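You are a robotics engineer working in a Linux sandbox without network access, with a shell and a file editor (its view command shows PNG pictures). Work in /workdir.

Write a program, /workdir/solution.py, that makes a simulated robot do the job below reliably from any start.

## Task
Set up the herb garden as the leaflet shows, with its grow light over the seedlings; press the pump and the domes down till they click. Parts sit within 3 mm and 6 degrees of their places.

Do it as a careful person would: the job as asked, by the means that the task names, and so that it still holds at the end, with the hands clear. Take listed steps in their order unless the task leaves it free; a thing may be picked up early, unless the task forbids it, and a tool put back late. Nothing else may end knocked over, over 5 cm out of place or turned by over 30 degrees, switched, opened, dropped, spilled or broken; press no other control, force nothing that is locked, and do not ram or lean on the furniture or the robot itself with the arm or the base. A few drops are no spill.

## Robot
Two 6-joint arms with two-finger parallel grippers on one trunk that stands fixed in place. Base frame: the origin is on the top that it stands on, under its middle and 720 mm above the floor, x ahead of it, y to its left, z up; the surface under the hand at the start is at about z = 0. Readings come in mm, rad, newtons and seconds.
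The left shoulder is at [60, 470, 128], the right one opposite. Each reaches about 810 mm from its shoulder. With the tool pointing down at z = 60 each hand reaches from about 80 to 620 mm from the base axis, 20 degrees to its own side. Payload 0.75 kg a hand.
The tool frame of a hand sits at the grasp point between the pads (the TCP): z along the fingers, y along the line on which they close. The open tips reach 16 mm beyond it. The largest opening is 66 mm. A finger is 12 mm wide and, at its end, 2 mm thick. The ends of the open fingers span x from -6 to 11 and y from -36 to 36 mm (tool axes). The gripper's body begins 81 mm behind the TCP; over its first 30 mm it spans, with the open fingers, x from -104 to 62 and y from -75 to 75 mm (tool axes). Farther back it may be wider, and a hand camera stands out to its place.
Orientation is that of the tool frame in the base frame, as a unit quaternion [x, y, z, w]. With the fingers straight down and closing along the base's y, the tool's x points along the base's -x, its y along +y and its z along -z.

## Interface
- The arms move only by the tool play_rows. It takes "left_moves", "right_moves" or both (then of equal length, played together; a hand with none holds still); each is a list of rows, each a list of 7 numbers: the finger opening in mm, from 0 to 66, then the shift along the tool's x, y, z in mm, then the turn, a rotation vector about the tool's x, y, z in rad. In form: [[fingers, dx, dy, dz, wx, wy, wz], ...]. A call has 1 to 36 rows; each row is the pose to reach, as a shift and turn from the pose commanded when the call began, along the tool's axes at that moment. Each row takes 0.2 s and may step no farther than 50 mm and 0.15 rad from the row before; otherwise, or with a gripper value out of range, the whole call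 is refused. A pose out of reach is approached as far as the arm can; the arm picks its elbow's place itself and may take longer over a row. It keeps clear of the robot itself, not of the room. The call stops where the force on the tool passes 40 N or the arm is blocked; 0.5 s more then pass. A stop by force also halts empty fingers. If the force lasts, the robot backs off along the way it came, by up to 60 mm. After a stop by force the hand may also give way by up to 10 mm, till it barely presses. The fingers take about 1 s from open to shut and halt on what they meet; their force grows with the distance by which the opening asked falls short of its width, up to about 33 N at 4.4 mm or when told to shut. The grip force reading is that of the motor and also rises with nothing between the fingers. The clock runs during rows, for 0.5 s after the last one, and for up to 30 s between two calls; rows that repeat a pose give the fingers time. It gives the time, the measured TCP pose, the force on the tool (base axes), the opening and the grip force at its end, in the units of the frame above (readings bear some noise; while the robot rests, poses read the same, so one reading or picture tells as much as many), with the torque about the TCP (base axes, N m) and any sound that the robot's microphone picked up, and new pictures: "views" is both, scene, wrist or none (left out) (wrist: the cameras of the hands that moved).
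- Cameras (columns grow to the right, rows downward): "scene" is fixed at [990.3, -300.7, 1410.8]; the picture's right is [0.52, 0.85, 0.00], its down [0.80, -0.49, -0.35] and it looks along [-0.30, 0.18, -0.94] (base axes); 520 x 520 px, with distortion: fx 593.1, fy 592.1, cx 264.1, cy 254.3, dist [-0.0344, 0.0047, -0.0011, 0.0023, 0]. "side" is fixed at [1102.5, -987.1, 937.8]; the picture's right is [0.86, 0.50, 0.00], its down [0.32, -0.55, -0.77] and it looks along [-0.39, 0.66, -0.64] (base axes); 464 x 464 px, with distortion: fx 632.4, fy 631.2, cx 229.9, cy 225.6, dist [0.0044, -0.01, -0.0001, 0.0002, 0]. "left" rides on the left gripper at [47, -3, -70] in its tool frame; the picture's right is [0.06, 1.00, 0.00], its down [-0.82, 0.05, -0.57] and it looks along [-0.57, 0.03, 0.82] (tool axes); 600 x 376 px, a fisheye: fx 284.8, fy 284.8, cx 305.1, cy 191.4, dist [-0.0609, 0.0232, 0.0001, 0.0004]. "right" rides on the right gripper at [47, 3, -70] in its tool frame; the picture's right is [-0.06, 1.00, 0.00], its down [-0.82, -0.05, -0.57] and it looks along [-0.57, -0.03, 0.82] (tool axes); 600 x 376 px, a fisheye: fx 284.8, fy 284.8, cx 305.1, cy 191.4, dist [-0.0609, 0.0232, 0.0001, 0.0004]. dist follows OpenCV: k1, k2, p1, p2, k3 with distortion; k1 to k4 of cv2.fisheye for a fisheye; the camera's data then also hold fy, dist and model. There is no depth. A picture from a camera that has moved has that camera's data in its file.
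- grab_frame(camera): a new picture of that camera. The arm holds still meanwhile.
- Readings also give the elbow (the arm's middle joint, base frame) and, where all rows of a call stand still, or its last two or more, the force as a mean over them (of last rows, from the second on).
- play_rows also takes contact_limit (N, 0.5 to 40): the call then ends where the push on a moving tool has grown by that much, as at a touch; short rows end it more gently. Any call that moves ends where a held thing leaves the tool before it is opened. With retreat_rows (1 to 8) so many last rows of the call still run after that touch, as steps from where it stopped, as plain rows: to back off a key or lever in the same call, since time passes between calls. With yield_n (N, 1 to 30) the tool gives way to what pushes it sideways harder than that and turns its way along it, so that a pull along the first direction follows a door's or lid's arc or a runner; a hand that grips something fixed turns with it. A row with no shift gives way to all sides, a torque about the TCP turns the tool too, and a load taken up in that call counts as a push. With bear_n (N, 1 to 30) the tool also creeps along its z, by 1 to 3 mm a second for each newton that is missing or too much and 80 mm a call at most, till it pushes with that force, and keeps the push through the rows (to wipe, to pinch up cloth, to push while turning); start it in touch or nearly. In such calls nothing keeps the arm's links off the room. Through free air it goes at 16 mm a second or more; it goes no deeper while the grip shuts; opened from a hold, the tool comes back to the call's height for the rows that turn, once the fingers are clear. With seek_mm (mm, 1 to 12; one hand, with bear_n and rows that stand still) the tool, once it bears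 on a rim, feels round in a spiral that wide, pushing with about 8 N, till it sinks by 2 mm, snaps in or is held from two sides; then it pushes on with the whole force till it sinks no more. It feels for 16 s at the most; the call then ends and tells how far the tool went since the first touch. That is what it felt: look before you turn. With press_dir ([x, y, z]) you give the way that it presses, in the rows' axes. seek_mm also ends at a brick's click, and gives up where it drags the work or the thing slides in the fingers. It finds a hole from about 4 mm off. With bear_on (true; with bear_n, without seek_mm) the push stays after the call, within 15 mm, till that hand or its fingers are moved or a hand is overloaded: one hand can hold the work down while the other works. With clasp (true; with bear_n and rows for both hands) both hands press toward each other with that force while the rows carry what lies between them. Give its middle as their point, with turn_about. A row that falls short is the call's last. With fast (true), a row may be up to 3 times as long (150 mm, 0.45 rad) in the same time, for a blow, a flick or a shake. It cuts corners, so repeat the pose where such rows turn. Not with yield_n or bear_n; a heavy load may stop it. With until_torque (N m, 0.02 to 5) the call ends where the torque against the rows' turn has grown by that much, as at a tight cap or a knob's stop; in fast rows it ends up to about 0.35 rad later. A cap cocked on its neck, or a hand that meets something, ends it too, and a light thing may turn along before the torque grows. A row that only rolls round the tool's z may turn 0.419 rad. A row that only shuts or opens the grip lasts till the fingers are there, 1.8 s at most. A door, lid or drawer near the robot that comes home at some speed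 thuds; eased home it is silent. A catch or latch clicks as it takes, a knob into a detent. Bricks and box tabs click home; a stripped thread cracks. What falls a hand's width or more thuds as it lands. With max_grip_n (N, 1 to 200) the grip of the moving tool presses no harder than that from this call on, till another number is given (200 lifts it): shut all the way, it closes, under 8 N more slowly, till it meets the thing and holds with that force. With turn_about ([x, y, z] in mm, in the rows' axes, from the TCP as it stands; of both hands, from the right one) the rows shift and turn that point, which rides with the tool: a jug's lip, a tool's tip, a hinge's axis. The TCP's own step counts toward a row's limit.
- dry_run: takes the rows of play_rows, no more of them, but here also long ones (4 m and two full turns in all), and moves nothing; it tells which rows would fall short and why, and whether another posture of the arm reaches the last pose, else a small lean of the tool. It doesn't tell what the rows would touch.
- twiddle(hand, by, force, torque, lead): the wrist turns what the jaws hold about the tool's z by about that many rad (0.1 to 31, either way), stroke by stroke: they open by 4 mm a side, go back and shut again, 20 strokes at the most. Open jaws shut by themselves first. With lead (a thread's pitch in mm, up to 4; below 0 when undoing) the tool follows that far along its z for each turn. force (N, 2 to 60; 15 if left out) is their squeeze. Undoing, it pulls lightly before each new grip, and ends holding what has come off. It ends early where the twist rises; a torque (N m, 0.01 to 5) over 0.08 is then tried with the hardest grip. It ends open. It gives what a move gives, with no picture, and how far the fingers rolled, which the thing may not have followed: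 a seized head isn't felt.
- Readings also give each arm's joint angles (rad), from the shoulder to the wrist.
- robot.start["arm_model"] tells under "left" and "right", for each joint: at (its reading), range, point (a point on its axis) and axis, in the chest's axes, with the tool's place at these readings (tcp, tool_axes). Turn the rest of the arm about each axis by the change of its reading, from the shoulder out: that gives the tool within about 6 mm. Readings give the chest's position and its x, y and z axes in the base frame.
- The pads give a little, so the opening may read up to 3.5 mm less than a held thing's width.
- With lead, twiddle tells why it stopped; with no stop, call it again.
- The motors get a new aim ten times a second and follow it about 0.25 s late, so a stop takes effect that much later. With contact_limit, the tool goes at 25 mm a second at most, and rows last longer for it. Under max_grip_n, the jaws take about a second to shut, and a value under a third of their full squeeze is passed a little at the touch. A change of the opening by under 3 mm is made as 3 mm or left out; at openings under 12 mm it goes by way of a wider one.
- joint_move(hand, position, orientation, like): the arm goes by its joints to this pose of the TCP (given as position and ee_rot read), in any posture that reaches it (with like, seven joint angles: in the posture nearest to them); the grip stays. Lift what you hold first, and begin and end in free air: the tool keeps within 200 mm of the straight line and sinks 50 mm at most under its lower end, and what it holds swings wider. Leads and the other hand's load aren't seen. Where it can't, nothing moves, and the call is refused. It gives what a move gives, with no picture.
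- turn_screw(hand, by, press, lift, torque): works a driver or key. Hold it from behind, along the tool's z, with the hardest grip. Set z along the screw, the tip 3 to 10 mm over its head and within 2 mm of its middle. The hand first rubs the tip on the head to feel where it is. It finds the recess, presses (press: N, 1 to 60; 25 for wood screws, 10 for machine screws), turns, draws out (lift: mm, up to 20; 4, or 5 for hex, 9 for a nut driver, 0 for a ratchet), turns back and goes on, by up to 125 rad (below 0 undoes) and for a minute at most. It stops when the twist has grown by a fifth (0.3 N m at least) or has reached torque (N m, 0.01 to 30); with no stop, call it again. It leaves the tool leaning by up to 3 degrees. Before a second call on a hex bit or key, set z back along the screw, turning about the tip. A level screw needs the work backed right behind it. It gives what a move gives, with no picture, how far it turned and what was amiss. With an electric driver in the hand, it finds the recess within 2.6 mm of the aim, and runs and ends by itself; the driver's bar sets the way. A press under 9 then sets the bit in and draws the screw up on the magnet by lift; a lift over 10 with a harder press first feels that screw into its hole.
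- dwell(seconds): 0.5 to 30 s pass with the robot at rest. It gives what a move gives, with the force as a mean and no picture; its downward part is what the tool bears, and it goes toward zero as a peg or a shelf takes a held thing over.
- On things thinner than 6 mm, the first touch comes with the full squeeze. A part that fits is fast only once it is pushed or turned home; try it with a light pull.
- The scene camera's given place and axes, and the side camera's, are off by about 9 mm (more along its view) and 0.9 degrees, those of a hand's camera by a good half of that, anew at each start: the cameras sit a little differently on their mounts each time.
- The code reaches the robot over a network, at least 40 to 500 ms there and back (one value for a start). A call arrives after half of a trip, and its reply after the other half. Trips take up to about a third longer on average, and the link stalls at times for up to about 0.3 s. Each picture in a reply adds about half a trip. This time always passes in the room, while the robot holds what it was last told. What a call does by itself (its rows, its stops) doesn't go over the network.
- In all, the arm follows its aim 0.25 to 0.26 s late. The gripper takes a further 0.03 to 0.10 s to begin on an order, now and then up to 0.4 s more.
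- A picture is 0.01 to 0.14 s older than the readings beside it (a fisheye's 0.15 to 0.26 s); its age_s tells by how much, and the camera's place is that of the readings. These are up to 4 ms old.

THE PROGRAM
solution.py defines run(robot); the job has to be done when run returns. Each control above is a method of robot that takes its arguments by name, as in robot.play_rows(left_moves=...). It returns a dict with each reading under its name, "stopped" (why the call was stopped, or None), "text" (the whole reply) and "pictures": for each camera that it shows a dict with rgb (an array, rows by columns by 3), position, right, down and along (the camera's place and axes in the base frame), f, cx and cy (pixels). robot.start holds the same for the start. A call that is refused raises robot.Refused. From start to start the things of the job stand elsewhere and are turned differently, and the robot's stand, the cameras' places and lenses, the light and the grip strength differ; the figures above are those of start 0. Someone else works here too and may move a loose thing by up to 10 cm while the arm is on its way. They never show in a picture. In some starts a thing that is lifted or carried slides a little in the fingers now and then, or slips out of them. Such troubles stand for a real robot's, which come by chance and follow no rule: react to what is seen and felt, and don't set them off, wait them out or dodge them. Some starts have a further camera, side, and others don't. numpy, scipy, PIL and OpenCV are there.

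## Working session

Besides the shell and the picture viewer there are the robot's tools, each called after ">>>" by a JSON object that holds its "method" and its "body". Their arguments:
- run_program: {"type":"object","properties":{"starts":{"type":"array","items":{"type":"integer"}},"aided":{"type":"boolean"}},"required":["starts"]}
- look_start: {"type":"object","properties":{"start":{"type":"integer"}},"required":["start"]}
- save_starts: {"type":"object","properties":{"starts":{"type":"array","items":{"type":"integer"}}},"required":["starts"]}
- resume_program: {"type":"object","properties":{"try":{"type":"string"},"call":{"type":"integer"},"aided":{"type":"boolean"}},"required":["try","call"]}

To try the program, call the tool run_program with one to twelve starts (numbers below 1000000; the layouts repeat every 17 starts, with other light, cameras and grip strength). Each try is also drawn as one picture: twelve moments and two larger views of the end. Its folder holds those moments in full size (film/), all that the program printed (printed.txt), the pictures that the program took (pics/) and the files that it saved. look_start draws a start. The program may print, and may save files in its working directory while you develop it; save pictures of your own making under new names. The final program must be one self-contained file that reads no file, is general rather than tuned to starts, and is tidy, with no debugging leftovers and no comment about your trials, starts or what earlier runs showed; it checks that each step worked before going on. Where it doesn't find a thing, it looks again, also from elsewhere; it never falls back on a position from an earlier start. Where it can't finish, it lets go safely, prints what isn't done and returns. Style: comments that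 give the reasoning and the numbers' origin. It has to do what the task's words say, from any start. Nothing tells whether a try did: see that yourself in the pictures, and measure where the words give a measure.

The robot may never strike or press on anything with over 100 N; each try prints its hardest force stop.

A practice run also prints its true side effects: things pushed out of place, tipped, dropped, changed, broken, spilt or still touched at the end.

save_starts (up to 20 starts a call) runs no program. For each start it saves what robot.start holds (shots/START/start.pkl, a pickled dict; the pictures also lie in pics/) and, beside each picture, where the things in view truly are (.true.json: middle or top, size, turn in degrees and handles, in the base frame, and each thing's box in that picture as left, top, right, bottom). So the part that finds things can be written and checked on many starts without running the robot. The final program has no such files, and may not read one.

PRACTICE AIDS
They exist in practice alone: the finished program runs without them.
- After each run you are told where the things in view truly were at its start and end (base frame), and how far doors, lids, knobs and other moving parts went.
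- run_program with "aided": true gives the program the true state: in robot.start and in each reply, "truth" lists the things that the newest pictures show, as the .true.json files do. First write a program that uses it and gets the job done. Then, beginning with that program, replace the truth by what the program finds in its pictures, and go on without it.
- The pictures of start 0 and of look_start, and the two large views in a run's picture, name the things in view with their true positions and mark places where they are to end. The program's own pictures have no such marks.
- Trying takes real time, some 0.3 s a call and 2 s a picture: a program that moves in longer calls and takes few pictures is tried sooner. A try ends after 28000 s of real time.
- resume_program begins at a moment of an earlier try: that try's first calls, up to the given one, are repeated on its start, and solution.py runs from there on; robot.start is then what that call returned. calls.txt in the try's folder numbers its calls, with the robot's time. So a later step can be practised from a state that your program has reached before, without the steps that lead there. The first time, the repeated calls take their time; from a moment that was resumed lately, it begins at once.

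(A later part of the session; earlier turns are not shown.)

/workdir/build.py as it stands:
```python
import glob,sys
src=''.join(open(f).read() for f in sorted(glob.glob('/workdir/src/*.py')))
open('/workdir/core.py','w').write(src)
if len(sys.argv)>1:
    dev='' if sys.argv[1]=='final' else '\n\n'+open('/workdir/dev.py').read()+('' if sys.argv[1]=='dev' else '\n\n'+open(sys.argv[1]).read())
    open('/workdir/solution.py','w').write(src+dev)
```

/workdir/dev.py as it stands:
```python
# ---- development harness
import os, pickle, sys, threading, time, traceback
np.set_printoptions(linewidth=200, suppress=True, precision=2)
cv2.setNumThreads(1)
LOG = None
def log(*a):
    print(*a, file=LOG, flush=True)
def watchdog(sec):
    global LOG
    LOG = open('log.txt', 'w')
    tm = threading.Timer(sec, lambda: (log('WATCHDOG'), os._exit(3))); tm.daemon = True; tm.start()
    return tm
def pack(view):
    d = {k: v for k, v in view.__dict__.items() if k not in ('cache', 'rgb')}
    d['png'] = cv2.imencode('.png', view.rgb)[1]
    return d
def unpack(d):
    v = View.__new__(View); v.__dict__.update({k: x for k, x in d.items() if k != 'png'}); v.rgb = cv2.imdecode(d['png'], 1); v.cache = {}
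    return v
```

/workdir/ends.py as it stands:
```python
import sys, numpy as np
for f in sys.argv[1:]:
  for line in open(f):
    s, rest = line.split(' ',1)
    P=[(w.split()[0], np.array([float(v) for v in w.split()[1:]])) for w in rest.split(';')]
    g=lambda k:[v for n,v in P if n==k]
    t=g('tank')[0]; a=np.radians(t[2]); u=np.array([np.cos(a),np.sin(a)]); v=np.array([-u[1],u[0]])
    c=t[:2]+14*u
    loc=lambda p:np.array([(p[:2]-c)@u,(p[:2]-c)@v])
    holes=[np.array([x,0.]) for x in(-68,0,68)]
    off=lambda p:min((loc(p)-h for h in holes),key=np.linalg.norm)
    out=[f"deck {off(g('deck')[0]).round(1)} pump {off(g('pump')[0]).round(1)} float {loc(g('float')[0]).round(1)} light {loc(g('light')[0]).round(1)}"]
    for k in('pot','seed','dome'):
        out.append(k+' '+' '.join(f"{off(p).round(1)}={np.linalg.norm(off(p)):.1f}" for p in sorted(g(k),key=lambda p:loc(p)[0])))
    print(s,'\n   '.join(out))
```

```bash
cd /workdir && sed -n 1,66p src/80_survey.py; sed -n '/step 3/,/step 4/p' runs/026_start2022/log.txt | grep -v "fit#" | cut -c1-170 | head -90
```

```text
# ------------------------------------------------------- looking at the table

STOCK = {"leaflet": 1, "tank": 1, "deck": 1, "light": 1, "pot": 3, "pump": 1, "float": 1, "dome": 3, "seedling": 3}
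TABLE_LOW, TABLE_HIGH = np.array([150, -660]), np.array([720, 660])     # as far as the arms could work
COARSE, FINE = (8, 6, 4, 3, 2, 1.5, 1.2), (4, 3, 2, 1.5, 1.2)           # how far the rounds of a fit seek

# Postures of the right arm for the first look round; the left arm mirrors them. They turn every joint
# widely, for the calibration, and keep the hand 170 mm up, over all that lies on the table. Each gives
# waist angle, reach and height of the hand, heading of its lean off the waist, lean and roll.
ROUND_TRIP = [(0, 380, 240, 0, 10, 0), (-5, 520, 200, 0, 25, 0), (-8, 470, 270, 0, 25, 120), (-12, 330, 270, 0, 5, 165),
              (12, 430, 300, 0, 20, 150), (25, 560, 230, 35, 35, 60), (30, 590, 260, 0, 45, 160), (48, 500, 280, 0, 30, 130),
              (45, 600, 260, 0, 55, 0), (35, 430, 220, -40, 15, -50), (42, 520, 210, 0, 10, -100), (20, 500, 190, -55, 30, -150),
              (45, 380, 260, 0, 5, -150), (28, 330, 330, 0, 45, 0), (8, 450, 260, 50, 40, 100), (20, 360, 200, 0, -10, 150),
              (15, 300, 270, 0, -10, 0)]


def round_trip_posture(side, waist, reach, height, heading, lean, roll):
    waist, heading, roll = np.array([waist, heading, roll]) * (DEG if side == "right" else -DEG)
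    place = SHOULDER[side] * [1, 1, 0] + [reach * np.cos(waist), reach * np.sin(waist), height]
    return joints_for(side, pose(place, hand_axes(waist + heading, lean * DEG, roll - heading)))


def right_edge(views, height):
    """The y of the table's right end: the line on which the pictures agree that wood and floor meet."""
    xs, ys = np.r_[170:320:10, 600:680:10], np.arange(-700, -440, 2.0)
    points = np.stack([*np.meshgrid(xs, ys, indexing="ij"), np.full((len(xs), len(ys)), height)], -1)
    steps, counts = np.zeros((len(ys) - 4, 3)), np.full(len(ys) - 4, 20.0)
    for view in views:
        pixels = view.project(points)
        seen = in_picture(view, points) & (sample(free_pixels(view), pixels) > 0) & (norm(points - view.place) < 600)
        tint = sample(tints(view), pixels)
        seen = seen[:, 4:] & seen[:, :-4]
        steps += (np.clip((tint[:, 4:] - tint[:, :-4]) * [1, 1, 0.3], -0.1, 0.1) * seen[..., None]).sum(0)
        counts += seen.sum(0)
    return ys[2 + (norm(steps) / counts).argmax()]


def block(kind, low, high):
    """A space to keep out of."""
    return Thing(kind, np.eye(4), Shape().box(low, high, pitch=500))


def some_points(thing):
    return apply(thing.pose, thing.shape.skin[::len(thing.shape.skin) // 24 + 1])


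def verdict(thing, least=0.42):
    """Whether the last fit found the thing, in the newest picture too; None if the pictures show too little of
    its place. Glass has a faint outline."""
    if thing.shown < 15:
        return None
    return bool(min(thing.support, thing.supports[-1] + 0.1) > least * (0.8 if thing.kind == "dome" else 1))


class Watcher(Bench):
    """Moves the arms through free air, and keeps what is known of the table true."""

    def __init__(self, robot):
        super().__init__(robot)
        self.garden = []            # the tank and the parts that are in it
        self.first_place = None     # where the tank stood when it was first seen

    @property
    def tank(self):
 188  410 ######## step 3 deck cpu 25
 188  410 =plan [R [[111.    0.1  23.3] 5.60] None]
 188  410 lift R deck[ 415.  -273.8   26.6] [[111.    0.1  23.3] 5.60]
 203  441  =grip opening 5.2 lean 15 camup -0.3 at [111.   0.  13.]
 205  443 insert R [ 0.  0. 76.]
 209  462  =watch 2
 213  468  =sight off [ 1.2  1.5 45.3] tilt [-0.5 -0.8 -0.5] w 5.2 slip [-0.1 -0.  -0.5]
 218  476  =sight off [ 0.3 -1.1 36.5] tilt [-0.6 -0.8 -0. ] w 5.2 slip [ 0.2 -0.1 -0.8]
 219  478  enter R [ 0.  0. 76.] [[-0.8  0.3  1.5 -0.1  0.8 -0.6] [-0.3  0.8  0.8 -0.9  1.6  1.2]] 35
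 224  485   =sight off [ 0.3  0.4 41.4] tilt [-0.   0.  -0.1] w 5.2 slip [ 0.3 -0.1 -1. ]
 225  487   tap [-1.2 -0.3 -1.1]
 229  493    =sight off [ 0.7 -0.8 28.2] tilt [-0.2 -0.2  0. ] w 5.2 slip [ 0.2 -0.1 -1. ]
 229  493   =reached 29.0
 229  493  enter R [ 0.  0. 76.] [[-0.8  0.3  1.5 -0.1  0.8 -0.6] [-0.3  0.8  0.8 -0.9  1.6  1.2]] 9
 234  501   =sight off [-0.7  0.1 19.7] tilt [0.1 0.4 0. ] w 5.2 slip [ 0.2  0.  -1. ]
 238  507   tap [0.9 0.5 2.3]
 242  512    =sight off [-0.6  0.1  6.7] tilt [-0.2  0.2 -0. ] w 5.2 slip [ 0.1 -0.  -0.9]
 242  512   =reached 7.3
 247  520   =sight off [ 0.2  1.1 14.2] tilt [ 0.5 -0.2 -0.1] w 5.2 slip [ 0.2 -0.  -0.9]
 253  529   tap [ 0.5 -0.   3.3]
 257  534    =sight off [-0.6 -0.2  5.1] tilt [-1.1  1.4  0.5] w 5.2 slip [-1.   0.5 -3.6]
 257  534   =reached 8.9
 262  542   =sight off [ 0.1 -0.1 16.8] tilt [ 0.2 -0.4 -0.3] w 5.2 slip [-0.8  0.3 -4. ]
 266  548   tap [-0.   1.3  3. ]
 270  553    =sight off [-1.6  0.2  6.6] tilt [-0.3 -0.2 -0. ] w 5.2 slip [-0.7  0.3 -4.3]
 270  553   =reached 7.2
 275  561   =sight off [-0.4  0.1 12.1] tilt [ 0.  -0.3  0.4] w 5.2 slip [-1.   0.2 -4.3]
 278  566   tap [1.5 0.7 4.6]
 282  571    =sight off [-1.8  3.4  8.6] tilt [ 0.9  0.2 -0.3] w 5.2 slip [-0.1  0.2 -5. ]
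 282  571   =reached 9.9
 287  578   =sight off [ 0.8 -1.1 12. ] tilt [-0.1  0.   0.4] w 5.2 slip [-0.6  0.2 -4.7]
 290  584   tap [ 1.5 -0.5  3.7]
 294  588    =sight off [-0.  -1.4  8.2] tilt [-1.3  0.1  0.4] w 5.2 slip [-2.1  0.4 -4.9]
 294  588   =reached 9.7
 299  596   =sight off [-0.7  1.9 14.3] tilt [-0.5  0.  -0.8] w 5.2 slip [-1.4  0.3 -4.6]
 305  605   tap [1.6 1.5 3.8]
 309  610    =sight off [-2.   1.4  8.3] tilt [0.4 0.7 0.2] w 5.2 slip [-1.   0.4 -4.4]
 309  610   =reached 10.1
 314  617   =sight off [-1.9  1.2 17.5] tilt [ 0.2  0.3 -0.1] w 5.2 slip [-1.3  0.4 -4.3]
 322  628   =sight off [ 0.6  0.9 14.6] tilt [ 0.  -0.1 -0.1] w 5.2 slip [-1.2  0.3 -4.4]
 323  631   tap [ 1.2 -1.   5.1]
 327  636    =sight off [ 1.5  0.8 10.4] tilt [-0.   0.2  0.1] w 5.2 slip [-1.5  0.3 -4.8]
 327  636   =reached 10.8
 332  643   =sight off [-0.5  1.9 20. ] tilt [ 0.3  0.4 -0.2] w 5.2 slip [-1.2  0.3 -4.7]
 336  650   tap [ 1.7 -0.7  5.4]
 340  655    =sight off [-1.2  3.1  9.4] tilt [ 0.9  0.4 -0.2] w 5.2 slip [-0.6  0.2 -4.9]
 340  655   =reached 11.1
 345  662   =sight off [ 1.1  0.3 13.2] tilt [-0.  -0.2  0.4] w 5.2 slip [-1.   0.1 -4.7]
 350  671   tap [-0.1  0.5  5.4]
 354  676    =sight off [ 1.  -1.7  9.2] tilt [-0.4 -0.3  0.5] w 5.2 slip [-1.8  0.1 -5.8]
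 354  676   =reached 10.1
 359  683   =sight off [ 0.2 -5.2 11.9] tilt [ 0.3  0.2 -0.4] w 5.2 slip [-1.   0.2 -5.3]
 368  696   =sight off [-2.6 -1.8 18.1] tilt [0.1 0.7 0.6] w 5.2 slip [-1.2  0.3 -4.6]
 372  702   tap [ 0.4 -0.1  4.8]
 376  707    =sight off [-2.2 -1.   9.4] tilt [0.2 0.2 0.4] w 5.2 slip [-1.5  0.4 -4.5]
 376  707   =reached 10.0
 381  715   =sight off [ 1.3  1.4 17.4] tilt [-0.1  0.3 -0.4] w 5.2 slip [-1.4  0.4 -4.4]
 385  721   tap [1.9 0.8 4.3]
 389  726    =sight off [0.7 3.4 8.3] tilt [ 0.9  0.2 -0.3] w 5.2 slip [-1.   0.1 -4.8]
 389  726   =reached 9.5
 389  726   !! enter Misfit("the deck won't go in")
 390  729  !! insert Misfit("the deck won't go in")
 390  729 TROUBLE the deck won't go in; trying again
 390  729 recover deck[499.8  11.9 127.3] [ 0.  0. 76.] True
 392  734  set_down R
 401  752   =lower True [2.4 1.3 3.6]
 404  757 =plan [R [[111.   -3.7  22.6] 5.60] [[464.9 101.6 313. ] [[-111.     0.1   23.3] 5.60]]]
 404  757 lift R deck[ 417.9 -273.5   23.8] [[111.   -3.7  22.6] 5.60]
 422  800  =grip opening 5.2 lean 8 camup 0.1 at [111.   0.  13.]
 424  802 hand_over R [464.9 101.6 313. ] [-111.     0.1   23.3] 5.60
 438  834  =grip opening 5.2 lean 69 camup -0.2 at [-111.    0.   13.]
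 442  843 insert L [ 0.  0. 76.]
 445  856  =watch 2
 449  861  =sight off [-0.4  0.7 44.3] tilt [-1.1  1.6  0.8] w 5.2 slip [-0.3  0.9 -7.5]
 454  869  =sight off [ 0.5 -0.8 35.7] tilt [-1.   0.4  0. ] w 5.2 slip [-0.2  0.7 -7.6]
 457  874  enter L [ 0.  0. 76.] [[0.7 0.2 1.6 0.5 0.6 0.5] [0.4 0.6 1.1 1.1 1.3 1.7]] 35
 462  881   =sight off [-0.3  1.5 41.8] tilt [ 0.2 -0.   0. ] w 5.2 slip [-0.1  0.7 -7.7]
 464  885   tap [-0.1  0.6 -0.3]
 468  891    =sight off [-0.1  0.2 29.6] tilt [-0.  -0.2  0.2] w 5.2 slip [ 0.1  0.6 -7.8]
 468  891   =reached 30.0
 468  891  enter L [ 0.  0. 76.] [[0.7 0.2 1.6 0.5 0.6 0.5] [0.4 0.6 1.1 1.1 1.3 1.7]] 9
 473  899   =sight off [-0.5  1.  19.7] tilt [ 0.4 -0.3  0.1] w 5.2 slip [ 0.   0.7 -7.7]
 477  906   tap [ 0.5 -1.2  1.5]
 481  911    =sight off [0.7 0.7 5.6] tilt [-0.1 -0.1  0. ] w 5.2 slip [-0.   0.7 -7.8]
 481  911   =reached 6.0
 482  914    =lower True [ 1.  -0.9  3.6]
 486  919     =sight off [ 0.9  0.9 -0. ] tilt [-0.1 -0.1  0.1] w 5.2 slip [-0.3  0.8 -8. ]
 486  919    =reached 0.3
 487  921   =press_home True h 0.6
 495  938 FINAL deck [1.6 0.9]
```

```bash
cd /workdir && sed -n 66,100p src/80_survey.py; sed -n 1,200p src/70_planning.py
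```

```text
    def tank(self):
        return self.garden[0]

    @property
    def scenery(self):
        """What stands still and can be seen."""
        return [thing for thing in self.things if thing.kind in STOCK and not self.holder(thing)]

    def holder(self, part):
        return next((arm for arm in self.arms.values() if arm.held is part), None)

    @contextlib.contextmanager
    def keeping_off(self, blocks):
        self.things += blocks
        try:
            yield
        finally:
            self.things = [thing for thing in self.things if thing not in blocks]

    def go(self, arm, goal):
        if np.isnan(goal).any():
            raise Trouble(f"a place is out of the {arm.side} arm's reach")
        path = self.route(arm, goal)
        if path is None and not self.other(arm).held:
            self.park(self.other(arm))
            path = self.route(arm, goal)
        if path is None:
            raise Trouble(f"no free way for the {arm.side} arm")
        if path:
            arm.follow(path)

    def park(self, arm):
        """Take an arm out of the other one's way."""
        goal = round_trip_posture(arm.side, 5, 330, 270, 0, 10, np.clip(arm.q[5] / DEG, -120, 120) * (1 if arm.side == "right" else -1))
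        if np.abs(goal - arm.q)[:5].max() > 0.05:


# ---------------------------------------------------------------- planning

MARGIN = 12.0       # free space round a travelling arm, which cuts corners by some millimetres
BOARD = 8.0         # the boards on which the parts are laid out are this thick
# The links as balls: how far along the line from shoulder to elbow (-1 to 0) and on to the wrist (0 to 1), how far
# aside, and the radius. They are flat, and widest at the elbow with its two motors.
BALLS = np.array([(along, sign * 26, 25) for along in np.arange(-0.5, 0, 0.1) for sign in (1, -1)]
                 + [(along, sign * (30 - 45 * along), 30) for along in np.arange(0, 0.65, 0.09) for sign in (1, -1)]
                 + [(0.72, 0, 45), (0.82, 0, 45), (0.91, 0, 36), (1, 0, 35)])
SWEEP = np.array([650, 650, 500, 280, 280, 130])       # how far from each joint's axis the arm reaches
CONTACT = np.array([2.5, 0, 10])        # the middle of the pads' ends, in the tool's frame
LENS = np.array([47.0, 0, -70])         # and the camera's place


def strain(q):
    """How awkward postures are: infinite near a joint's limit, a stretched elbow or a straight wrist."""
    bend = q[..., 2] - CRANK
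    fine = ((q > JOINT_LOW + 0.12) & (q < JOINT_HIGH - 0.12)).all(-1) & (bend > 0.25) & (q[..., 4] > 0.25) & (np.abs(q[..., 3]) < 2.3)
    return np.where(fine, ramp(bend, 0.6, 0.25) + 0.6 * ramp(q[..., 4], 0.6, 0.25)
                    + 0.15 * np.abs(q[..., 3]) + 0.3 * ramp(np.abs(q[..., 5]), 2, 3), np.inf)


def raised(side, q, height):
    """The posture with the hand so much higher: straight up, or else swung up at the shoulder."""
    tool = forward(side, q)
    straight = joints_for(side, shifted(tool, height * Z))
    if strain(straight) < 1.2 and np.abs(straight - q).max() < 1:
        return straight
    return q - [0, height / norm((tool[:3, 3] - SHOULDER[side])[:2]), 0, 0, 0, 0]


def random_tools(random, side, target, count):
    """Tool poses, yet to be placed, that lean more or less the way from the shoulder to a target, at any roll."""
    toward = target - SHOULDER[side]
    angles = random.uniform([-1.4, -0.4, -np.pi], [1.4, 1.5, np.pi], (count, 3)) + [np.arctan2(toward[1], toward[0]), 0, 0]
    tools = np.tile(np.eye(4), (count, 1, 1))
    tools[:, :3, :3] = Rotation.from_euler("ZYZ", angles * [1, -1, 1] + [0, np.pi, 0]).as_matrix()
    return tools


class Bench:
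    """The table with what stands on it, and the two arms."""

    def __init__(self, robot):
        self.robot = robot
        self.arms = {side: Arm(robot, side) for side in SIDES}
        self.things = []
        self.table = 0.0
        self.random = np.random.default_rng(0)

    def other(self, arm):
        return self.arms["left" if arm.side == "right" else "right"]

    def gaps(self, side, postures, opening, obstacles, load=None, floor=None):
        """For each posture, the least free space round the arm and its load (a thing and its pose in the hand)."""
        chains = [chain(side, q) for q in postures]
        tools = np.array([tool for tool, _, _ in chains])
        skin = hand_shape(round(opening)).skin
        spare = np.where(skin[:, 2] < -60, 2.0, 0)       # the gripper's body is known less well than its fingers
        if load:
            skin, spare = np.vstack([skin, apply(load[1], load[0].shape.skin)]), np.r_[spare, np.zeros(len(load[0].shape.skin))]
        skin = skin @ tools[:, :3, :3].transpose(0, 2, 1) + tools[:, None, :3, 3]
        shares = np.c_[np.maximum(-BALLS[:, 0], 0), 1 - np.abs(BALLS[:, 0]), np.maximum(BALLS[:, 0], 0), BALLS[:, 1]]
        balls = shares @ np.array([[*points[::2], axes[1]] for _, points, axes in chains])
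        gaps = np.minimum((skin[..., 2] - spare).min(1) - (self.table + BOARD if floor is None else floor), 25)
        # The robot won't bring a hand up to the box on which its arm stands.
        gaps = np.minimum(gaps, np.maximum(np.abs(skin - SHOULDER[side])[..., :2].max(-1) - 108, skin[..., 2] - 135).min(1))
        for points, thickness, cap in ((skin, spare, 27), (balls, BALLS[:, 2], 70)):
            low, high = points.min(1) - cap, points.max(1) + cap
            for thing in obstacles:
                corners = thing.corners
                near = ((low < corners.max(0)) & (high > corners.min(0))).all(1)
                if near.any():
                    gaps[near] = np.minimum(gaps[near], (thing.distance(points[near], cap) - thickness).min(1))
        if load and load[0].kind in BALANCE:
            in_hand = np.array([local(tool @ load[1], centres) for tool, centres in zip(tools, balls)])
            gaps = np.minimum(gaps, (load[0].shape.distance(in_hand) - BALLS[:, 2]).min(1))
        return gaps

    def arm_gaps(self, arm, postures):
        obstacles = [thing for thing in self.things if thing is not arm.held] + self.other(arm).pieces()
        return self.gaps(arm.side, postures, arm.opening, obstacles, arm.held and (arm.held, arm.in_hand))

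    def route(self, arm, goal):
        """A free path to a posture, or None. Low and plain ways come first, so that what slips does not fall far."""
        side, start, known = arm.side, arm.q, {}
        ends = list(zip((start, goal), self.arm_gaps(arm, [start, goal])))
        if ends[1][1] < -2.5:       # more than an error of measurement
            return None

        def rows(way):
            path = []
            for a, b in itertools.pairwise(way):
                key = a.tobytes() + b.tobytes()
                if key not in known:
                    known[key] = self.stretch(arm, a, b, ends)
                if known[key] is None:
                    return None
                path += known[key]
            return path

        for a, b in sorted(itertools.product((0, 30, 60, 100, 150, 210), repeat=2), key=lambda pair: sum(pair) + 0.3 * max(pair)):
            path = rows([start, raised(side, start, a), raised(side, goal, b), goal])
            if path is not None:
                return path
        # Else a tree of random steps grows from either end, till the two see each other.
        trees = [[[start]], [[goal]]]
        for step in range(500):
            tree, other = trees[step % 2], trees[1 - step % 2]
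            way = tree[int(len(tree) * self.random.random() ** 0.5)]
            if self.random.random() < 4 / (step / 10 + 5):
                tool = forward(side, way[-1])
                new = joints_for(side, shifted(tool, self.random.uniform(0, 90) * Z - self.random.uniform(0, 120) * tool[:3, 2]))
            else:
                new = way[-1] + self.random.random() * (0.5 * (other[-1][-1] - way[-1]) + self.random.normal(0, [0.3, 0.3, 0.4, 0.6, 0.5, 0.8]))
            if np.isinf(strain(new)) or rows([way[-1], new]) is None:
                continue
            tree.append(way + [new])
            nearest = min(other, key=lambda branch: np.abs(branch[-1] - new) @ SWEEP)
            if rows([new, nearest[-1]]) is not None:
                way = (tree[-1] + nearest[::-1])[::-1 if step % 2 else 1]
                for i in range(len(way) - 2, 0, -1):
                    if rows([way[i - 1], way[i + 1]]) is not None:
                        del way[i]
                return rows(way)
        return None

    def stretch(self, arm, a, b, ends):
        """The rows from one posture to another, shorter where space is tight; None if they aren't free."""
        sweep = np.abs(b - a) @ SWEEP * (1.5 if arm.held and arm.held.kind in BALANCE else 1)
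        if sweep < 0.5:
            return []
        shares = np.linspace(0, 1, int(sweep / 30) + 3)
        postures = a + np.outer(shares, b - a)
        tools = np.array([forward(arm.side, q) for q in postures])
        places = tools[:, :3, 3]
        # Near its ends a path need be no freer than they are.
        wanted = np.min([np.minimum(gap - 2 + 0.05 * norm(places - forward(arm.side, q)[:3, 3]), MARGIN) for q, gap in ends], 0)
        gaps = np.zeros(len(postures))
        for chunk in (np.s_[2::4], np.s_[0::4], np.s_[1::2]):       # most ways fail at the first few postures
            gaps[chunk] = self.arm_gaps(arm, postures[chunk])
            if (gaps[chunk] < wanted[chunk]).any():
                return None
        turns = norm(np.diff(tools[:, :3, :3], axis=0).reshape(-1, 9)) / np.sqrt(2)
        rows = np.maximum(norm(np.diff(places, axis=0)) / np.clip(1.6 * gaps[1:], 12, 38), turns / 0.125)
        rows = np.r_[0, np.cumsum(rows)]
        return [a + share * (b - a) for share in np.interp(np.linspace(0, rows[-1], int(rows[-1]) + 2)[1:], rows, shares)] + [b]

    def vantages(self, arm, subject, points, distance, earlier, steep):
        """Postures, best first, from which the camera sees a subject's points, and not as in the earlier views."""
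        target = points.mean(0)
        tools = random_tools(self.random, arm.side, target, 700)
        sights = tools[:, :3, :3] @ arm.camera[:3, :3] @ unit([0, -0.3, 1])     # the fingers fill the picture's lower half
        stretch = 1 + 0.6 * self.random.random(len(tools)) ** 2
        eyes = target - sights * distance * stretch[:, None]
        tools[:, :3, 3] = eyes - tools[:, :3, :3] @ arm.camera[:3, 3]
        postures = joints_for(arm.side, tools)
        costs = 0.3 * strain(postures) + 0.25 * np.abs(postures - arm.q).max(1) + 1.5 * stretch + (angle_between(sights, -Z) - steep) ** 2
        for view in earlier:
            costs += 2 * ramp(angle_between(sights, target - view.place), 1.1, 0)
        blinds = [thing for thing in self.things + self.other(arm).pieces() if thing not in (subject, arm.held) and thing.kind != "unknown"]
        order = np.argsort(costs)[:min(200, np.isfinite(costs).sum())]
        costs = [costs[i] + 3 * hidden(eyes[i], points, blinds + [Thing(arm.held.kind, tools[i] @ arm.in_hand)] if arm.held else blinds).mean()
                 for i in order]
        for i in order[np.argsort(costs)]:
            if self.arm_gaps(arm, postures[i:i + 1])[0] > MARGIN + 2:
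                yield postures[i]


def opening_for(width):
    return min(OPEN, width + 16)


@functools.cache
def grasps_of(kind):
    """Every tool pose (in the part's frame) in which the hand can close on the part, with width and cost."""
    shape, found = SHAPES[kind], []
    leans = np.arange(0, 140, 7.5) if kind in ROUND else np.arange(-180, 180, 15 if kind == "light" else 7.5)
    for (site, closing, width, depth, cost), lean, flip in itertools.product(GRIPS[kind], leans * DEG, (1, -1)):
        along = turn(closing * lean) @ (X if closing[2] else -Z)
        axes = np.c_[np.cross(flip * closing, along), flip * closing, along]
        grasp = pose(site - axes @ [CONTACT[0], 0, 16 - depth], axes)
        shut, wide = hand_shape(round(width + 1)).skin, hand_shape(round(opening_for(width))).skin
        gaps = [shape.distance(apply(grasp, shut)) + np.where(shut[:, 2] < -60, -5, 1),
                shape.distance(apply(grasp, wide)) - 1, shape.distance(apply(grasp, wide - 20 * Z)) - 1,
                shape.distance(apply(grasp, [LENS])) - 30]      # any closer, the part would blind the camera
        if min(map(np.min, gaps)) > 0:
            found.append((grasp, width, cost + (0 if kind == "light" else 0.5 * lean ** 2)))
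    return tuple(map(np.array, zip(*found)))


def twins_of(kind):
    """The turns about a part's upright axis that leave it the same."""
    count = 24 if kind in ROUND else 2 if kind == "pump" else 1
    return np.array([pose(axes=rot_z(2 * np.pi * k / count)) for k in range(count)])


def lift_for(kind, grasp, width):
```

```bash
cd /workdir && python3 build.py final && cp solution.py final_candidate_2.py && python3 -c "import ast;ast.parse(open('solution.py').read())" && diff final_candidate_1.py solution.py; awk '{ if (length($0)>m) m=length($0) } END {print m}' solution.py
```

```text
2305a2306,2307
>         # Under a hard push the hand slides 1 mm toward its shoulder and would drag a dome's pot along; so it is aimed further out.
>         out = unit((arm.tool[:3, 3] - SHOULDER[arm.side]) * [1, 1, 0]) * (kind == "dome")
2315c2317,2318
<                 arm.push(joints_for(arm.side, self.tool_at(arm, seat, self.height(arm, seat), offset)), arm.held.pose[:3, 3], -force * Z)
---
>                 aim = self.tool_at(arm, seat, self.height(arm, seat), offset + out)
>                 arm.push(joints_for(arm.side, aim), arm.held.pose[:3, 3], -force * Z)
150
```

>>> {"method": "run_program", "body": {"starts": [2028,2029,2030,2031,2032,2033,2034]}}

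```text
start 2028: the program ran to its end; ended at 1581 s after 797 calls; force stops 0; side effects: none; picture: runs/027_start2028/film.png
truly, at the start (base frame, mm): herb garden tank middle [479.0, 87.0, 43.0], turned 80.0 degrees; level float middle [592.0, -191.0, 61.0], turned 89.0 degrees; garden deck middle [408.0, -237.0, 26.0], turned 89.0 degrees; net pot middle [565.0, -432.0, 23.0], turned 14.0 degrees; basil seedling middle [625.0, 282.0, 38.0], turned -52.0 degrees; net pot middle [519.0, -239.0, 36.0], turned 89.0 degrees; basil seedling middle [650.0, 419.0, 19.0], turned 66.0 degrees; net pot middle [650.0, -59.0, 23.0], turned -66.0 degrees; basil seedling middle [608.0, 532.0, 46.0], turned -85.0 degrees; grow light middle [452.0, 421.0, 17.0], turned 86.0 degrees; water pump middle [612.0, -265.0, 24.0], turned -30.0 degrees; seedling dome middle [454.0, 373.0, 39.0], turned 86.0 degrees; seedling dome middle [415.0, 450.0, 39.0], turned 86.0 degrees; seedling dome middle [465.0, 521.0, 39.0], turned 86.0 degrees; deck board middle [483.0, -238.0, 8.0], turned 89.0 degrees; herb garden leaflet middle [190.0, 24.0, 133.0], turned 98.0 degrees
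truly, at the end (base frame, mm): herb garden tank middle [479.0, 87.0, 43.0], turned 80.0 degrees; level float middle [532.0, 196.0, 59.0], turned -145.0 degrees; garden deck middle [482.0, 100.0, 87.0], turned 80.0 degrees; net pot middle [483.0, 99.0, 68.0], turned -165.0 degrees; basil seedling middle [482.0, 99.0, 82.0], turned -78.0 degrees; net pot middle [469.0, 34.0, 68.0], turned 142.0 degrees; basil seedling middle [469.0, 33.0, 82.0], turned -53.0 degrees; net pot middle [494.0, 166.0, 68.0], turned 66.0 degrees; basil seedling middle [495.0, 166.0, 82.0], turned -126.0 degrees; grow light middle [476.0, 73.0, 135.0], turned 80.0 degrees; water pump middle [481.0, 101.0, 22.0], turned 80.0 degrees; seedling dome middle [469.0, 34.0, 114.0], turned -92.0 degrees; seedling dome middle [483.0, 99.0, 114.0], turned 42.0 degrees; seedling dome middle [494.0, 166.0, 114.0], turned 45.0 degrees; seedling board middle [463.0, 421.0, 4.0], turned 86.0 degrees; deck board middle [483.0, -238.0, 8.0], turned 89.0 degrees
The herb garden is set up.

start 2029: the program ran to its end; ended at 1832 s after 933 calls; force stops 0; side effects: none; picture: runs/027_start2029/film.png
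truly, at the start (base frame, mm): herb garden tank middle [497.0, -10.0, 43.0], turned 78.0 degrees; level float middle [586.0, -313.0, 61.0], turned 98.0 degrees; garden deck middle [411.0, -388.0, 26.0], turned 98.0 degrees; net pot middle [586.0, -174.0, 23.0], turned -138.0 degrees; basil seedling middle [608.0, 256.0, 46.0], turned 123.0 degrees; net pot middle [521.0, -372.0, 36.0], turned 98.0 degrees; basil seedling middle [652.0, 306.0, 19.0], turned 94.0 degrees; net pot middle [509.0, -285.0, 36.0], turned 98.0 degrees; basil seedling middle [632.0, 430.0, 38.0], turned 94.0 degrees; grow light middle [463.0, 296.0, 17.0], turned 87.0 degrees; water pump middle [625.0, -378.0, 24.0], turned 135.0 degrees; seedling dome middle [466.0, 248.0, 39.0], turned 87.0 degrees; seedling dome middle [426.0, 324.0, 39.0], turned 87.0 degrees; seedling dome middle [475.0, 396.0, 39.0], turned 87.0 degrees; seedling board middle [474.0, 296.0, 4.0], turned 87.0 degrees; deck board middle [486.0, -377.0, 8.0], turned 98.0 degrees
truly, at the end (base frame, mm): herb garden tank middle [497.0, -10.0, 43.0], turned 78.0 degrees; level float middle [552.0, 98.0, 59.0], turned -170.0 degrees; garden deck middle [500.0, 3.0, 87.0], turned 78.0 degrees; net pot middle [513.0, 71.0, 68.0], turned 178.0 degrees; basil seedling middle [500.0, 4.0, 82.0], turned 93.0 degrees; net pot middle [486.0, -64.0, 68.0], turned 57.0 degrees; basil seedling middle [486.0, -63.0, 82.0], turned 141.0 degrees; net pot middle [499.0, 3.0, 68.0], turned 175.0 degrees; basil seedling middle [513.0, 71.0, 82.0], turned 60.0 degrees; grow light middle [494.0, -24.0, 135.0], turned 78.0 degrees; water pump middle [499.0, 4.0, 22.0], turned 78.0 degrees; seedling dome middle [486.0, -64.0, 114.0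], turned -180.0 degrees; seedling dome middle [499.0, 3.0, 114.0], turned -168.0 degrees; seedling dome middle [513.0, 71.0, 114.0], turned -152.0 degrees; deck board middle [486.0, -377.0, 8.0], turned 98.0 degrees; seedling board middle [474.0, 296.0, 4.0], turned 87.0 degrees
the pump was not where it had been; trying again
The herb garden is set up.

start 2030: the program ran to its end; ended at 1827 s after 865 calls; force stops 0; side effects: none; picture: runs/027_start2030/film.png
truly, at the start (base frame, mm): herb garden tank middle [472.0, 88.0, 43.0], turned 99.0 degrees; level float middle [569.0, -202.0, 61.0], turned 90.0 degrees; garden deck middle [320.0, -321.0, 23.0], turned 40.0 degrees; net pot middle [556.0, -363.0, 36.0], turned 108.0 degrees; basil seedling middle [547.0, 338.0, 46.0], turned 88.0 degrees; net pot middle [497.0, -252.0, 36.0], turned 90.0 degrees; basil seedling middle [650.0, 408.0, 19.0], turned -82.0 degrees; net pot middle [519.0, -132.0, 36.0], turned 163.0 degrees; basil seedling middle [615.0, 489.0, 46.0], turned 124.0 degrees; grow light middle [462.0, 390.0, 17.0], turned 88.0 degrees; water pump middle [563.0, -251.0, 24.0], turned -48.0 degrees; seedling dome middle [467.0, 342.0, 39.0], turned 88.0 degrees; seedling dome middle [424.0, 417.0, 39.0], turned 88.0 degrees; seedling dome middle [633.0, 293.0, 35.0], turned 70.0 degrees; herb garden leaflet middle [166.0, 136.0, 133.0], turned 92.0 degrees; seedling board middle [473.0, 390.0, 4.0], turned 88.0 degrees
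truly, at the end (base frame, mm): herb garden tank middle [471.0, 88.0, 43.0], turned 99.0 degrees; level float middle [487.0, 209.0, 59.0], turned 82.0 degrees; garden deck middle [468.0, 103.0, 87.0], turned 99.0 degrees; net pot middle [477.0, 36.0, 68.0], turned 66.0 degrees; basil seedling middle [467.0, 101.0, 82.0], turned 36.0 degrees; net pot middle [468.0, 101.0, 68.0], turned -171.0 degrees; basil seedling middle [478.0, 35.0, 82.0], turned 4.0 degrees; net pot middle [458.0, 171.0, 68.0], turned -174.0 degrees; basil seedling middle [460.0, 170.0, 82.0], turned 87.0 degrees; grow light middle [473.0, 74.0, 135.0], turned 99.0 degrees; water pump middle [469.0, 102.0, 22.0], turned -81.0 degrees; seedling dome middle [477.0, 36.0, 114.0], turned 173.0 degrees; seedling dome middle [458.0, 171.0, 114.0], turned 80.0 degrees; seedling dome middle [468.0, 101.0, 114.0], turned 33.0 degrees; seedling board middle [473.0, 390.0, 4.0], turned 88.0 degrees; deck board middle [461.0, -252.0, 8.0], turned 90.0 degrees
stopped in row 4 (left hand): the held thing left the tool; the commanded pose is now the measured one; trying again
The herb garden is set up.

start 2031: the program ran to its end; ended at 1620 s after 848 calls; force stops 0; side effects: none; picture: runs/027_start2031/film.png
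truly, at the start (base frame, mm): herb garden tank middle [469.0, 93.0, 43.0], turned 94.0 degrees; level float middle [573.0, -192.0, 61.0], turned 89.0 degrees; garden deck middle [330.0, -286.0, 23.0], turned -75.0 degrees; net pot middle [570.0, -429.0, 23.0], turned 4.0 degrees; basil seedling middle [646.0, 249.0, 19.0], turned 61.0 degrees; net pot middle [492.0, -216.0, 36.0], turned -91.0 degrees; basil seedling middle [660.0, 435.0, 19.0], turned 91.0 degrees; net pot middle [553.0, -54.0, 23.0], turned 39.0 degrees; basil seedling middle [652.0, 355.0, 19.0], turned -105.0 degrees; grow light middle [464.0, 390.0, 17.0], turned 90.0 degrees; water pump middle [490.0, -302.0, 24.0], turned -57.0 degrees; seedling dome middle [470.0, 342.0, 39.0], turned 90.0 degrees; seedling dome middle [425.0, 416.0, 39.0], turned 90.0 degrees; seedling dome middle [470.0, 490.0, 39.0], turned 90.0 degrees; herb garden leaflet middle [169.0, 108.0, 133.0], turned 92.0 degrees; deck board middle [464.0, -240.0, 8.0], turned 89.0 degrees
truly, at the end (base frame, mm): herb garden tank middle [469.0, 93.0, 43.0], turned 94.0 degrees; level float middle [493.0, 212.0, 59.0], turned 139.0 degrees; garden deck middle [469.0, 107.0, 87.0], turned 94.0 degrees; net pot middle [468.0, 105.0, 68.0], turned 154.0 degrees; basil seedling middle [472.0, 38.0, 82.0], turned -167.0 degrees; net pot middle [472.0, 39.0, 68.0], turned 34.0 degrees; basil seedling middle [464.0, 177.0, 82.0], turned -48.0 degrees; net pot middle [463.0, 176.0, 68.0], turned 34.0 degrees; basil seedling middle [469.0, 106.0, 82.0], turned -130.0 degrees; grow light middle [469.0, 78.0, 135.0], turned 94.0 degrees; water pump middle [468.0, 106.0, 22.0], turned -86.0 degrees; seedling dome middle [472.0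, 39.0, 114.0], turned 38.0 degrees; seedling dome middle [468.0, 105.0, 114.0], turned 62.0 degrees; seedling dome middle [463.0, 176.0, 114.0], turned -9.0 degrees; seedling board middle [474.0, 390.0, 4.0], turned 90.0 degrees; deck board middle [464.0, -240.0, 8.0], turned 89.0 degrees
The herb garden is set up.

start 2032: the program ran to its end; ended at 1453 s after 786 calls; force stops 0; side effects: none; picture: runs/027_start2032/film.png
truly, at the start (base frame, mm): herb garden tank middle [462.0, -26.0, 43.0], turned 86.0 degrees; level float middle [561.0, -299.0, 61.0], turned 86.0 degrees; garden deck middle [375.0, -337.0, 26.0], turned 86.0 degrees; net pot middle [623.0, -191.0, 23.0], turned 131.0 degrees; basil seedling middle [564.0, 156.0, 38.0], turned 104.0 degrees; net pot middle [490.0, -395.0, 36.0], turned 71.0 degrees; basil seedling middle [654.0, 303.0, 19.0], turned -82.0 degrees; net pot middle [488.0, -216.0, 36.0], turned -176.0 degrees; basil seedling middle [597.0, 410.0, 46.0], turned -166.0 degrees; grow light middle [462.0, 322.0, 17.0], turned 94.0 degrees; water pump middle [550.0, -475.0, 24.0], turned -21.0 degrees; seedling dome middle [472.0, 275.0, 39.0], turned 94.0 degrees; seedling dome middle [421.0, 346.0, 39.0], turned 94.0 degrees; seedling dome middle [460.0, 423.0, 39.0], turned 94.0 degrees; herb garden leaflet middle [173.0, 10.0, 133.0], turned 91.0 degrees; seedling board middle [473.0, 324.0, 4.0], turned 94.0 degrees
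truly, at the end (base frame, mm): herb garden tank middle [463.0, -26.0, 43.0], turned 87.0 degrees; level float middle [503.0, 89.0, 59.0], turned 48.0 degrees; garden deck middle [464.0, -12.0, 87.0], turned 87.0 degrees; net pot middle [468.0, 56.0, 68.0], turned -20.0 degrees; basil seedling middle [464.0, -12.0, 82.0], turned 85.0 degrees; net pot middle [461.0, -81.0, 68.0], turned 99.0 degrees; basil seedling middle [461.0, -83.0, 82.0], turned -141.0 degrees; net pot middle [463.0, -12.0, 68.0], turned -177.0 degrees; basil seedling middle [468.0, 55.0, 82.0], turned 148.0 degrees; grow light middle [462.0, -40.0, 135.0], turned 87.0 degrees; water pump middle [464.0, -12.0, 22.0], turned 86.0 degrees; seedling dome middle [461.0, -81.0, 114.0], turned -179.0 degrees; seedling dome middle [463.0, -12.0, 114.0], turned -102.0 degrees; seedling dome middle [468.0, 56.0, 114.0], turned -118.0 degrees; deck board middle [450.0, -342.0, 8.0], turned 86.0 degrees; seedling board middle [473.0, 324.0, 4.0], turned 94.0 degrees
the dome was not where it had been; trying again
The herb garden is set up.

start 2033: the program ran to its end; ended at 1578 s after 856 calls; force stops 0; side effects: none; picture: runs/027_start2033/film.png
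truly, at the start (base frame, mm): herb garden tank middle [510.0, 67.0, 43.0], turned 95.0 degrees; level float middle [583.0, -190.0, 61.0], turned 90.0 degrees; garden deck middle [340.0, -266.0, 23.0], turned 4.0 degrees; net pot middle [535.0, -425.0, 23.0], turned -2.0 degrees; basil seedling middle [612.0, 292.0, 46.0], turned 170.0 degrees; net pot middle [450.0, -424.0, 23.0], turned -148.0 degrees; basil seedling middle [653.0, 333.0, 19.0], turned 128.0 degrees; net pot middle [471.0, -147.0, 36.0], turned -104.0 degrees; basil seedling middle [621.0, 534.0, 38.0], turned 169.0 degrees; grow light middle [464.0, 389.0, 17.0], turned 90.0 degrees; water pump middle [606.0, -277.0, 24.0], turned -43.0 degrees; seedling dome middle [470.0, 342.0, 39.0], turned 90.0 degrees; seedling dome middle [425.0, 416.0, 39.0], turned 90.0 degrees; seedling dome middle [634.0, 452.0, 35.0], turned -157.0 degrees; herb garden leaflet middle [201.0, 49.0, 133.0], turned 85.0 degrees; deck board middle [475.0, -240.0, 8.0], turned 90.0 degrees
truly, at the end (base frame, mm): herb garden tank middle [510.0, 67.0, 43.0], turned 95.0 degrees; level float middle [533.0, 186.0, 59.0], turned -161.0 degrees; garden deck middle [508.0, 82.0, 87.0], turned 95.0 degrees; net pot middle [503.0, 151.0, 68.0], turned 151.0 degrees; basil seedling middle [513.0, 15.0, 82.0], turned 145.0 degrees; net pot middle [508.0, 83.0, 68.0], turned 23.0 degrees; basil seedling middle [508.0, 83.0, 82.0], turned 172.0 degrees; net pot middle [513.0, 16.0, 68.0], turned -175.0 degrees; basil seedling middle [503.0, 150.0, 82.0], turned 143.0 degrees; grow light middle [511.0, 52.0, 135.0], turned 95.0 degrees; water pump middle [509.0, 81.0, 22.0], turned 95.0 degrees; seedling dome middle [513.0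, 16.0, 114.0], turned 179.0 degrees; seedling dome middle [508.0, 83.0, 114.0], turned 142.0 degrees; seedling dome middle [503.0, 151.0, 114.0], turned 163.0 degrees; seedling board middle [474.0, 390.0, 4.0], turned 90.0 degrees; deck board middle [475.0, -240.0, 8.0], turned 90.0 degrees
The herb garden is set up.

start 2034: the program ran to its end; ended at 1460 s after 786 calls; force stops 0; side effects: none; picture: runs/027_start2034/film.png
truly, at the start (base frame, mm): herb garden tank middle [500.0, 18.0, 43.0], turned 96.0 degrees; level float middle [575.0, -248.0, 61.0], turned 102.0 degrees; garden deck middle [406.0, -335.0, 26.0], turned 102.0 degrees; net pot middle [638.0, -476.0, 23.0], turned -123.0 degrees; basil seedling middle [632.0, 247.0, 38.0], turned 121.0 degrees; net pot middle [562.0, -329.0, 36.0], turned 176.0 degrees; basil seedling middle [543.0, 333.0, 46.0], turned 90.0 degrees; net pot middle [492.0, -232.0, 36.0], turned -118.0 degrees; basil seedling middle [543.0, 405.0, 46.0], turned 90.0 degrees; grow light middle [457.0, 311.0, 17.0], turned 90.0 degrees; water pump middle [562.0, -186.0, 24.0], turned -49.0 degrees; seedling dome middle [623.0, 374.0, 36.0], turned 42.0 degrees; seedling dome middle [418.0, 337.0, 39.0], turned 90.0 degrees; seedling dome middle [463.0, 411.0, 39.0], turned 90.0 degrees; herb garden leaflet middle [163.0, 63.0, 133.0], turned 92.0 degrees; seedling board middle [468.0, 311.0, 4.0], turned 90.0 degrees
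truly, at the end (base frame, mm): herb garden tank middle [500.0, 18.0, 43.0], turned 96.0 degrees; level float middle [521.0, 139.0, 59.0], turned 153.0 degrees; garden deck middle [498.0, 33.0, 87.0], turned 96.0 degrees; net pot middle [490.0, 101.0, 68.0], turned -20.0 degrees; basil seedling middle [504.0, -36.0, 82.0], turned 73.0 degrees; net pot middle [506.0, -35.0, 68.0], turned -156.0 degrees; basil seedling middle [498.0, 33.0, 82.0], turned 60.0 degrees; net pot middle [497.0, 32.0, 68.0], turned -4.0 degrees; basil seedling middle [491.0, 102.0, 82.0], turned 51.0 degrees; grow light middle [502.0, 4.0, 135.0], turned 96.0 degrees; water pump middle [498.0, 32.0, 22.0], turned -84.0 degrees; seedling dome middle [497.0, 32.0, 114.0], turned 2.0 degrees; seedling dome middle [506.0, -35.0, 114.0], turned -128.0 degrees; seedling dome middle [490.0, 101.0, 114.0], turned 53.0 degrees; seedling board middle [468.0, 311.0, 4.0], turned 90.0 degrees; deck board middle [480.0, -320.0, 8.0], turned 102.0 degrees
The herb garden is set up.
```

```bash
cd /workdir; cat > ends/027.txt <<'E'
2028 tank 479 87 80; float 532 196; deck 482 100; pot 483 99; seed 482 99; pot 469 34; seed 469 33; pot 494 166; seed 495 166; light 476 73; pump 481 101; dome 469 34; dome 483 99; dome 494 166
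2029 tank 497 -10 78; float 552 98; deck 500 3; pot 513 71; seed 500 4; pot 486 -64; seed 486 -63; pot 499 3; seed 513 71; light 494 -24; pump 499 4; dome 486 -64; dome 499 3; dome 513 71
2030 tank 471 88 99; float 487 209; deck 468 103; pot 477 36; seed 467 101; pot 468 101; seed 478 35; pot 458 171; seed 460 170; light 473 74; pump 469 102; dome 477 36; dome 458 171; dome 468 101
2031 tank 469 93 94; float 493 212; deck 469 107; pot 468 105; seed 472 38; pot 472 39; seed 464 177; pot 463 176; seed 469 106; light 469 78; pump 468 106; dome 472 39; dome 468 105; dome 463 176
2032 tank 463 -26 87; float 503 89; deck 464 -12; pot 468 56; seed 464 -12; pot 461 -81; seed 461 -83; pot 463 -12; seed 468 55; light 462 -40; pump 464 -12; dome 461 -81; dome 463 -12; dome 468 56
2033 tank 510 67 95; float 533 186; deck 508 82; pot 503 151; seed 513 15; pot 508 83; seed 508 83; pot 513 16; seed 503 150; light 511 52; pump 509 81; dome 513 16; dome 508 83; dome 503 151
2034 tank 500 18 96; float 521 139; deck 498 33; pot 490 101; seed 504 -36; pot 506 -35; seed 498 33; pot 497 32; seed 491 102; light 502 4; pump 498 32; dome 497 32; dome 506 -35; dome 490 101
E
python3 ends.py ends/027.txt | grep -v dome; cat runs/027_start2030/calls.txt | wc -l
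```

```text
2028 deck [-0.7 -0.7] pump [0.1 0.5] float [102.5 -33.3] light [-28.3   0.5]
   pot [0.1 0.6]=0.6 [-1.5 -1.9]=2.4 [-1.6 -1.1]=1.9
   seed [-0.9  0.5]=1.0 [-1.7 -0.9]=1.9 [-1.4 -2. ]=2.5
2029 deck [-0.7 -0.2] pump [0.1 1. ] float [103.1 -31.3] light [-28.3   0. ]
   pot [-1.1 -0.5]=1.2 [-0.9  0.7]=1.1 [0.6 1.2]=1.3
   seed [-0.1 -0.3]=0.3 [ 0.3 -0. ]=0.3 [0.6 1.2]=1.3
2030 deck [1.3 0.6] pump [ 0.1 -0.2] float [103.  -34.7] light [-28.1   0.2]
   pot [1.7 2.2]=2.8 [-0.7  0.9]=1.2 [ 2.  -0.1]=2.0
   seed [0.6 1.4]=1.5 [-0.5  1.9]=2.0 [ 0.7 -2. ]=2.1
2031 deck [-0. -1.] pump [-1.   0.1] float [103.  -32.2] light [-29.   1.]
   pot [-0.1  0.8]=0.8 [-2.   0.2]=2.0 [1.2 0.2]=1.2
   seed [-1.1  0.8]=1.4 [-1.  -0.9]=1.4 [ 2.1 -0.9]=2.3
2032 deck [ 0.  -0.3] pump [ 0.  -0.3] float [102.9 -33.9] light [-28.    0.3]
   pot [-1.  -0.9]=1.4 [-0.   0.7]=0.7 [ 0.1 -0.7]=0.7
   seed [-3. -1.]=3.2 [ 0.  -0.3]=0.3 [-0.8 -0.8]=1.1
2033 deck [1.1 0.7] pump [ 0.  -0.2] float [102.5 -33.3] light [-29.    0.3]
   pot [2.9 1.5]=3.3 [2.1 0.6]=2.2 [ 2.3 -0.3]=2.3
   seed [1.9 1.5]=2.5 [2.1 0.6]=2.2 [ 1.3 -0.3]=1.3
2034 deck [1.1 0.4] pump [0.1 0.5] float [104.1 -33.5] light [-28.1  -0.5]
   pot [ 0.7 -0.4]=0.8 [0.2 1.5]=1.5 [1.6 1.3]=2.0
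   seed [-0.1  1.7]=1.7 [1.1 0.4]=1.2 [2.5 0.2]=2.5
865
```

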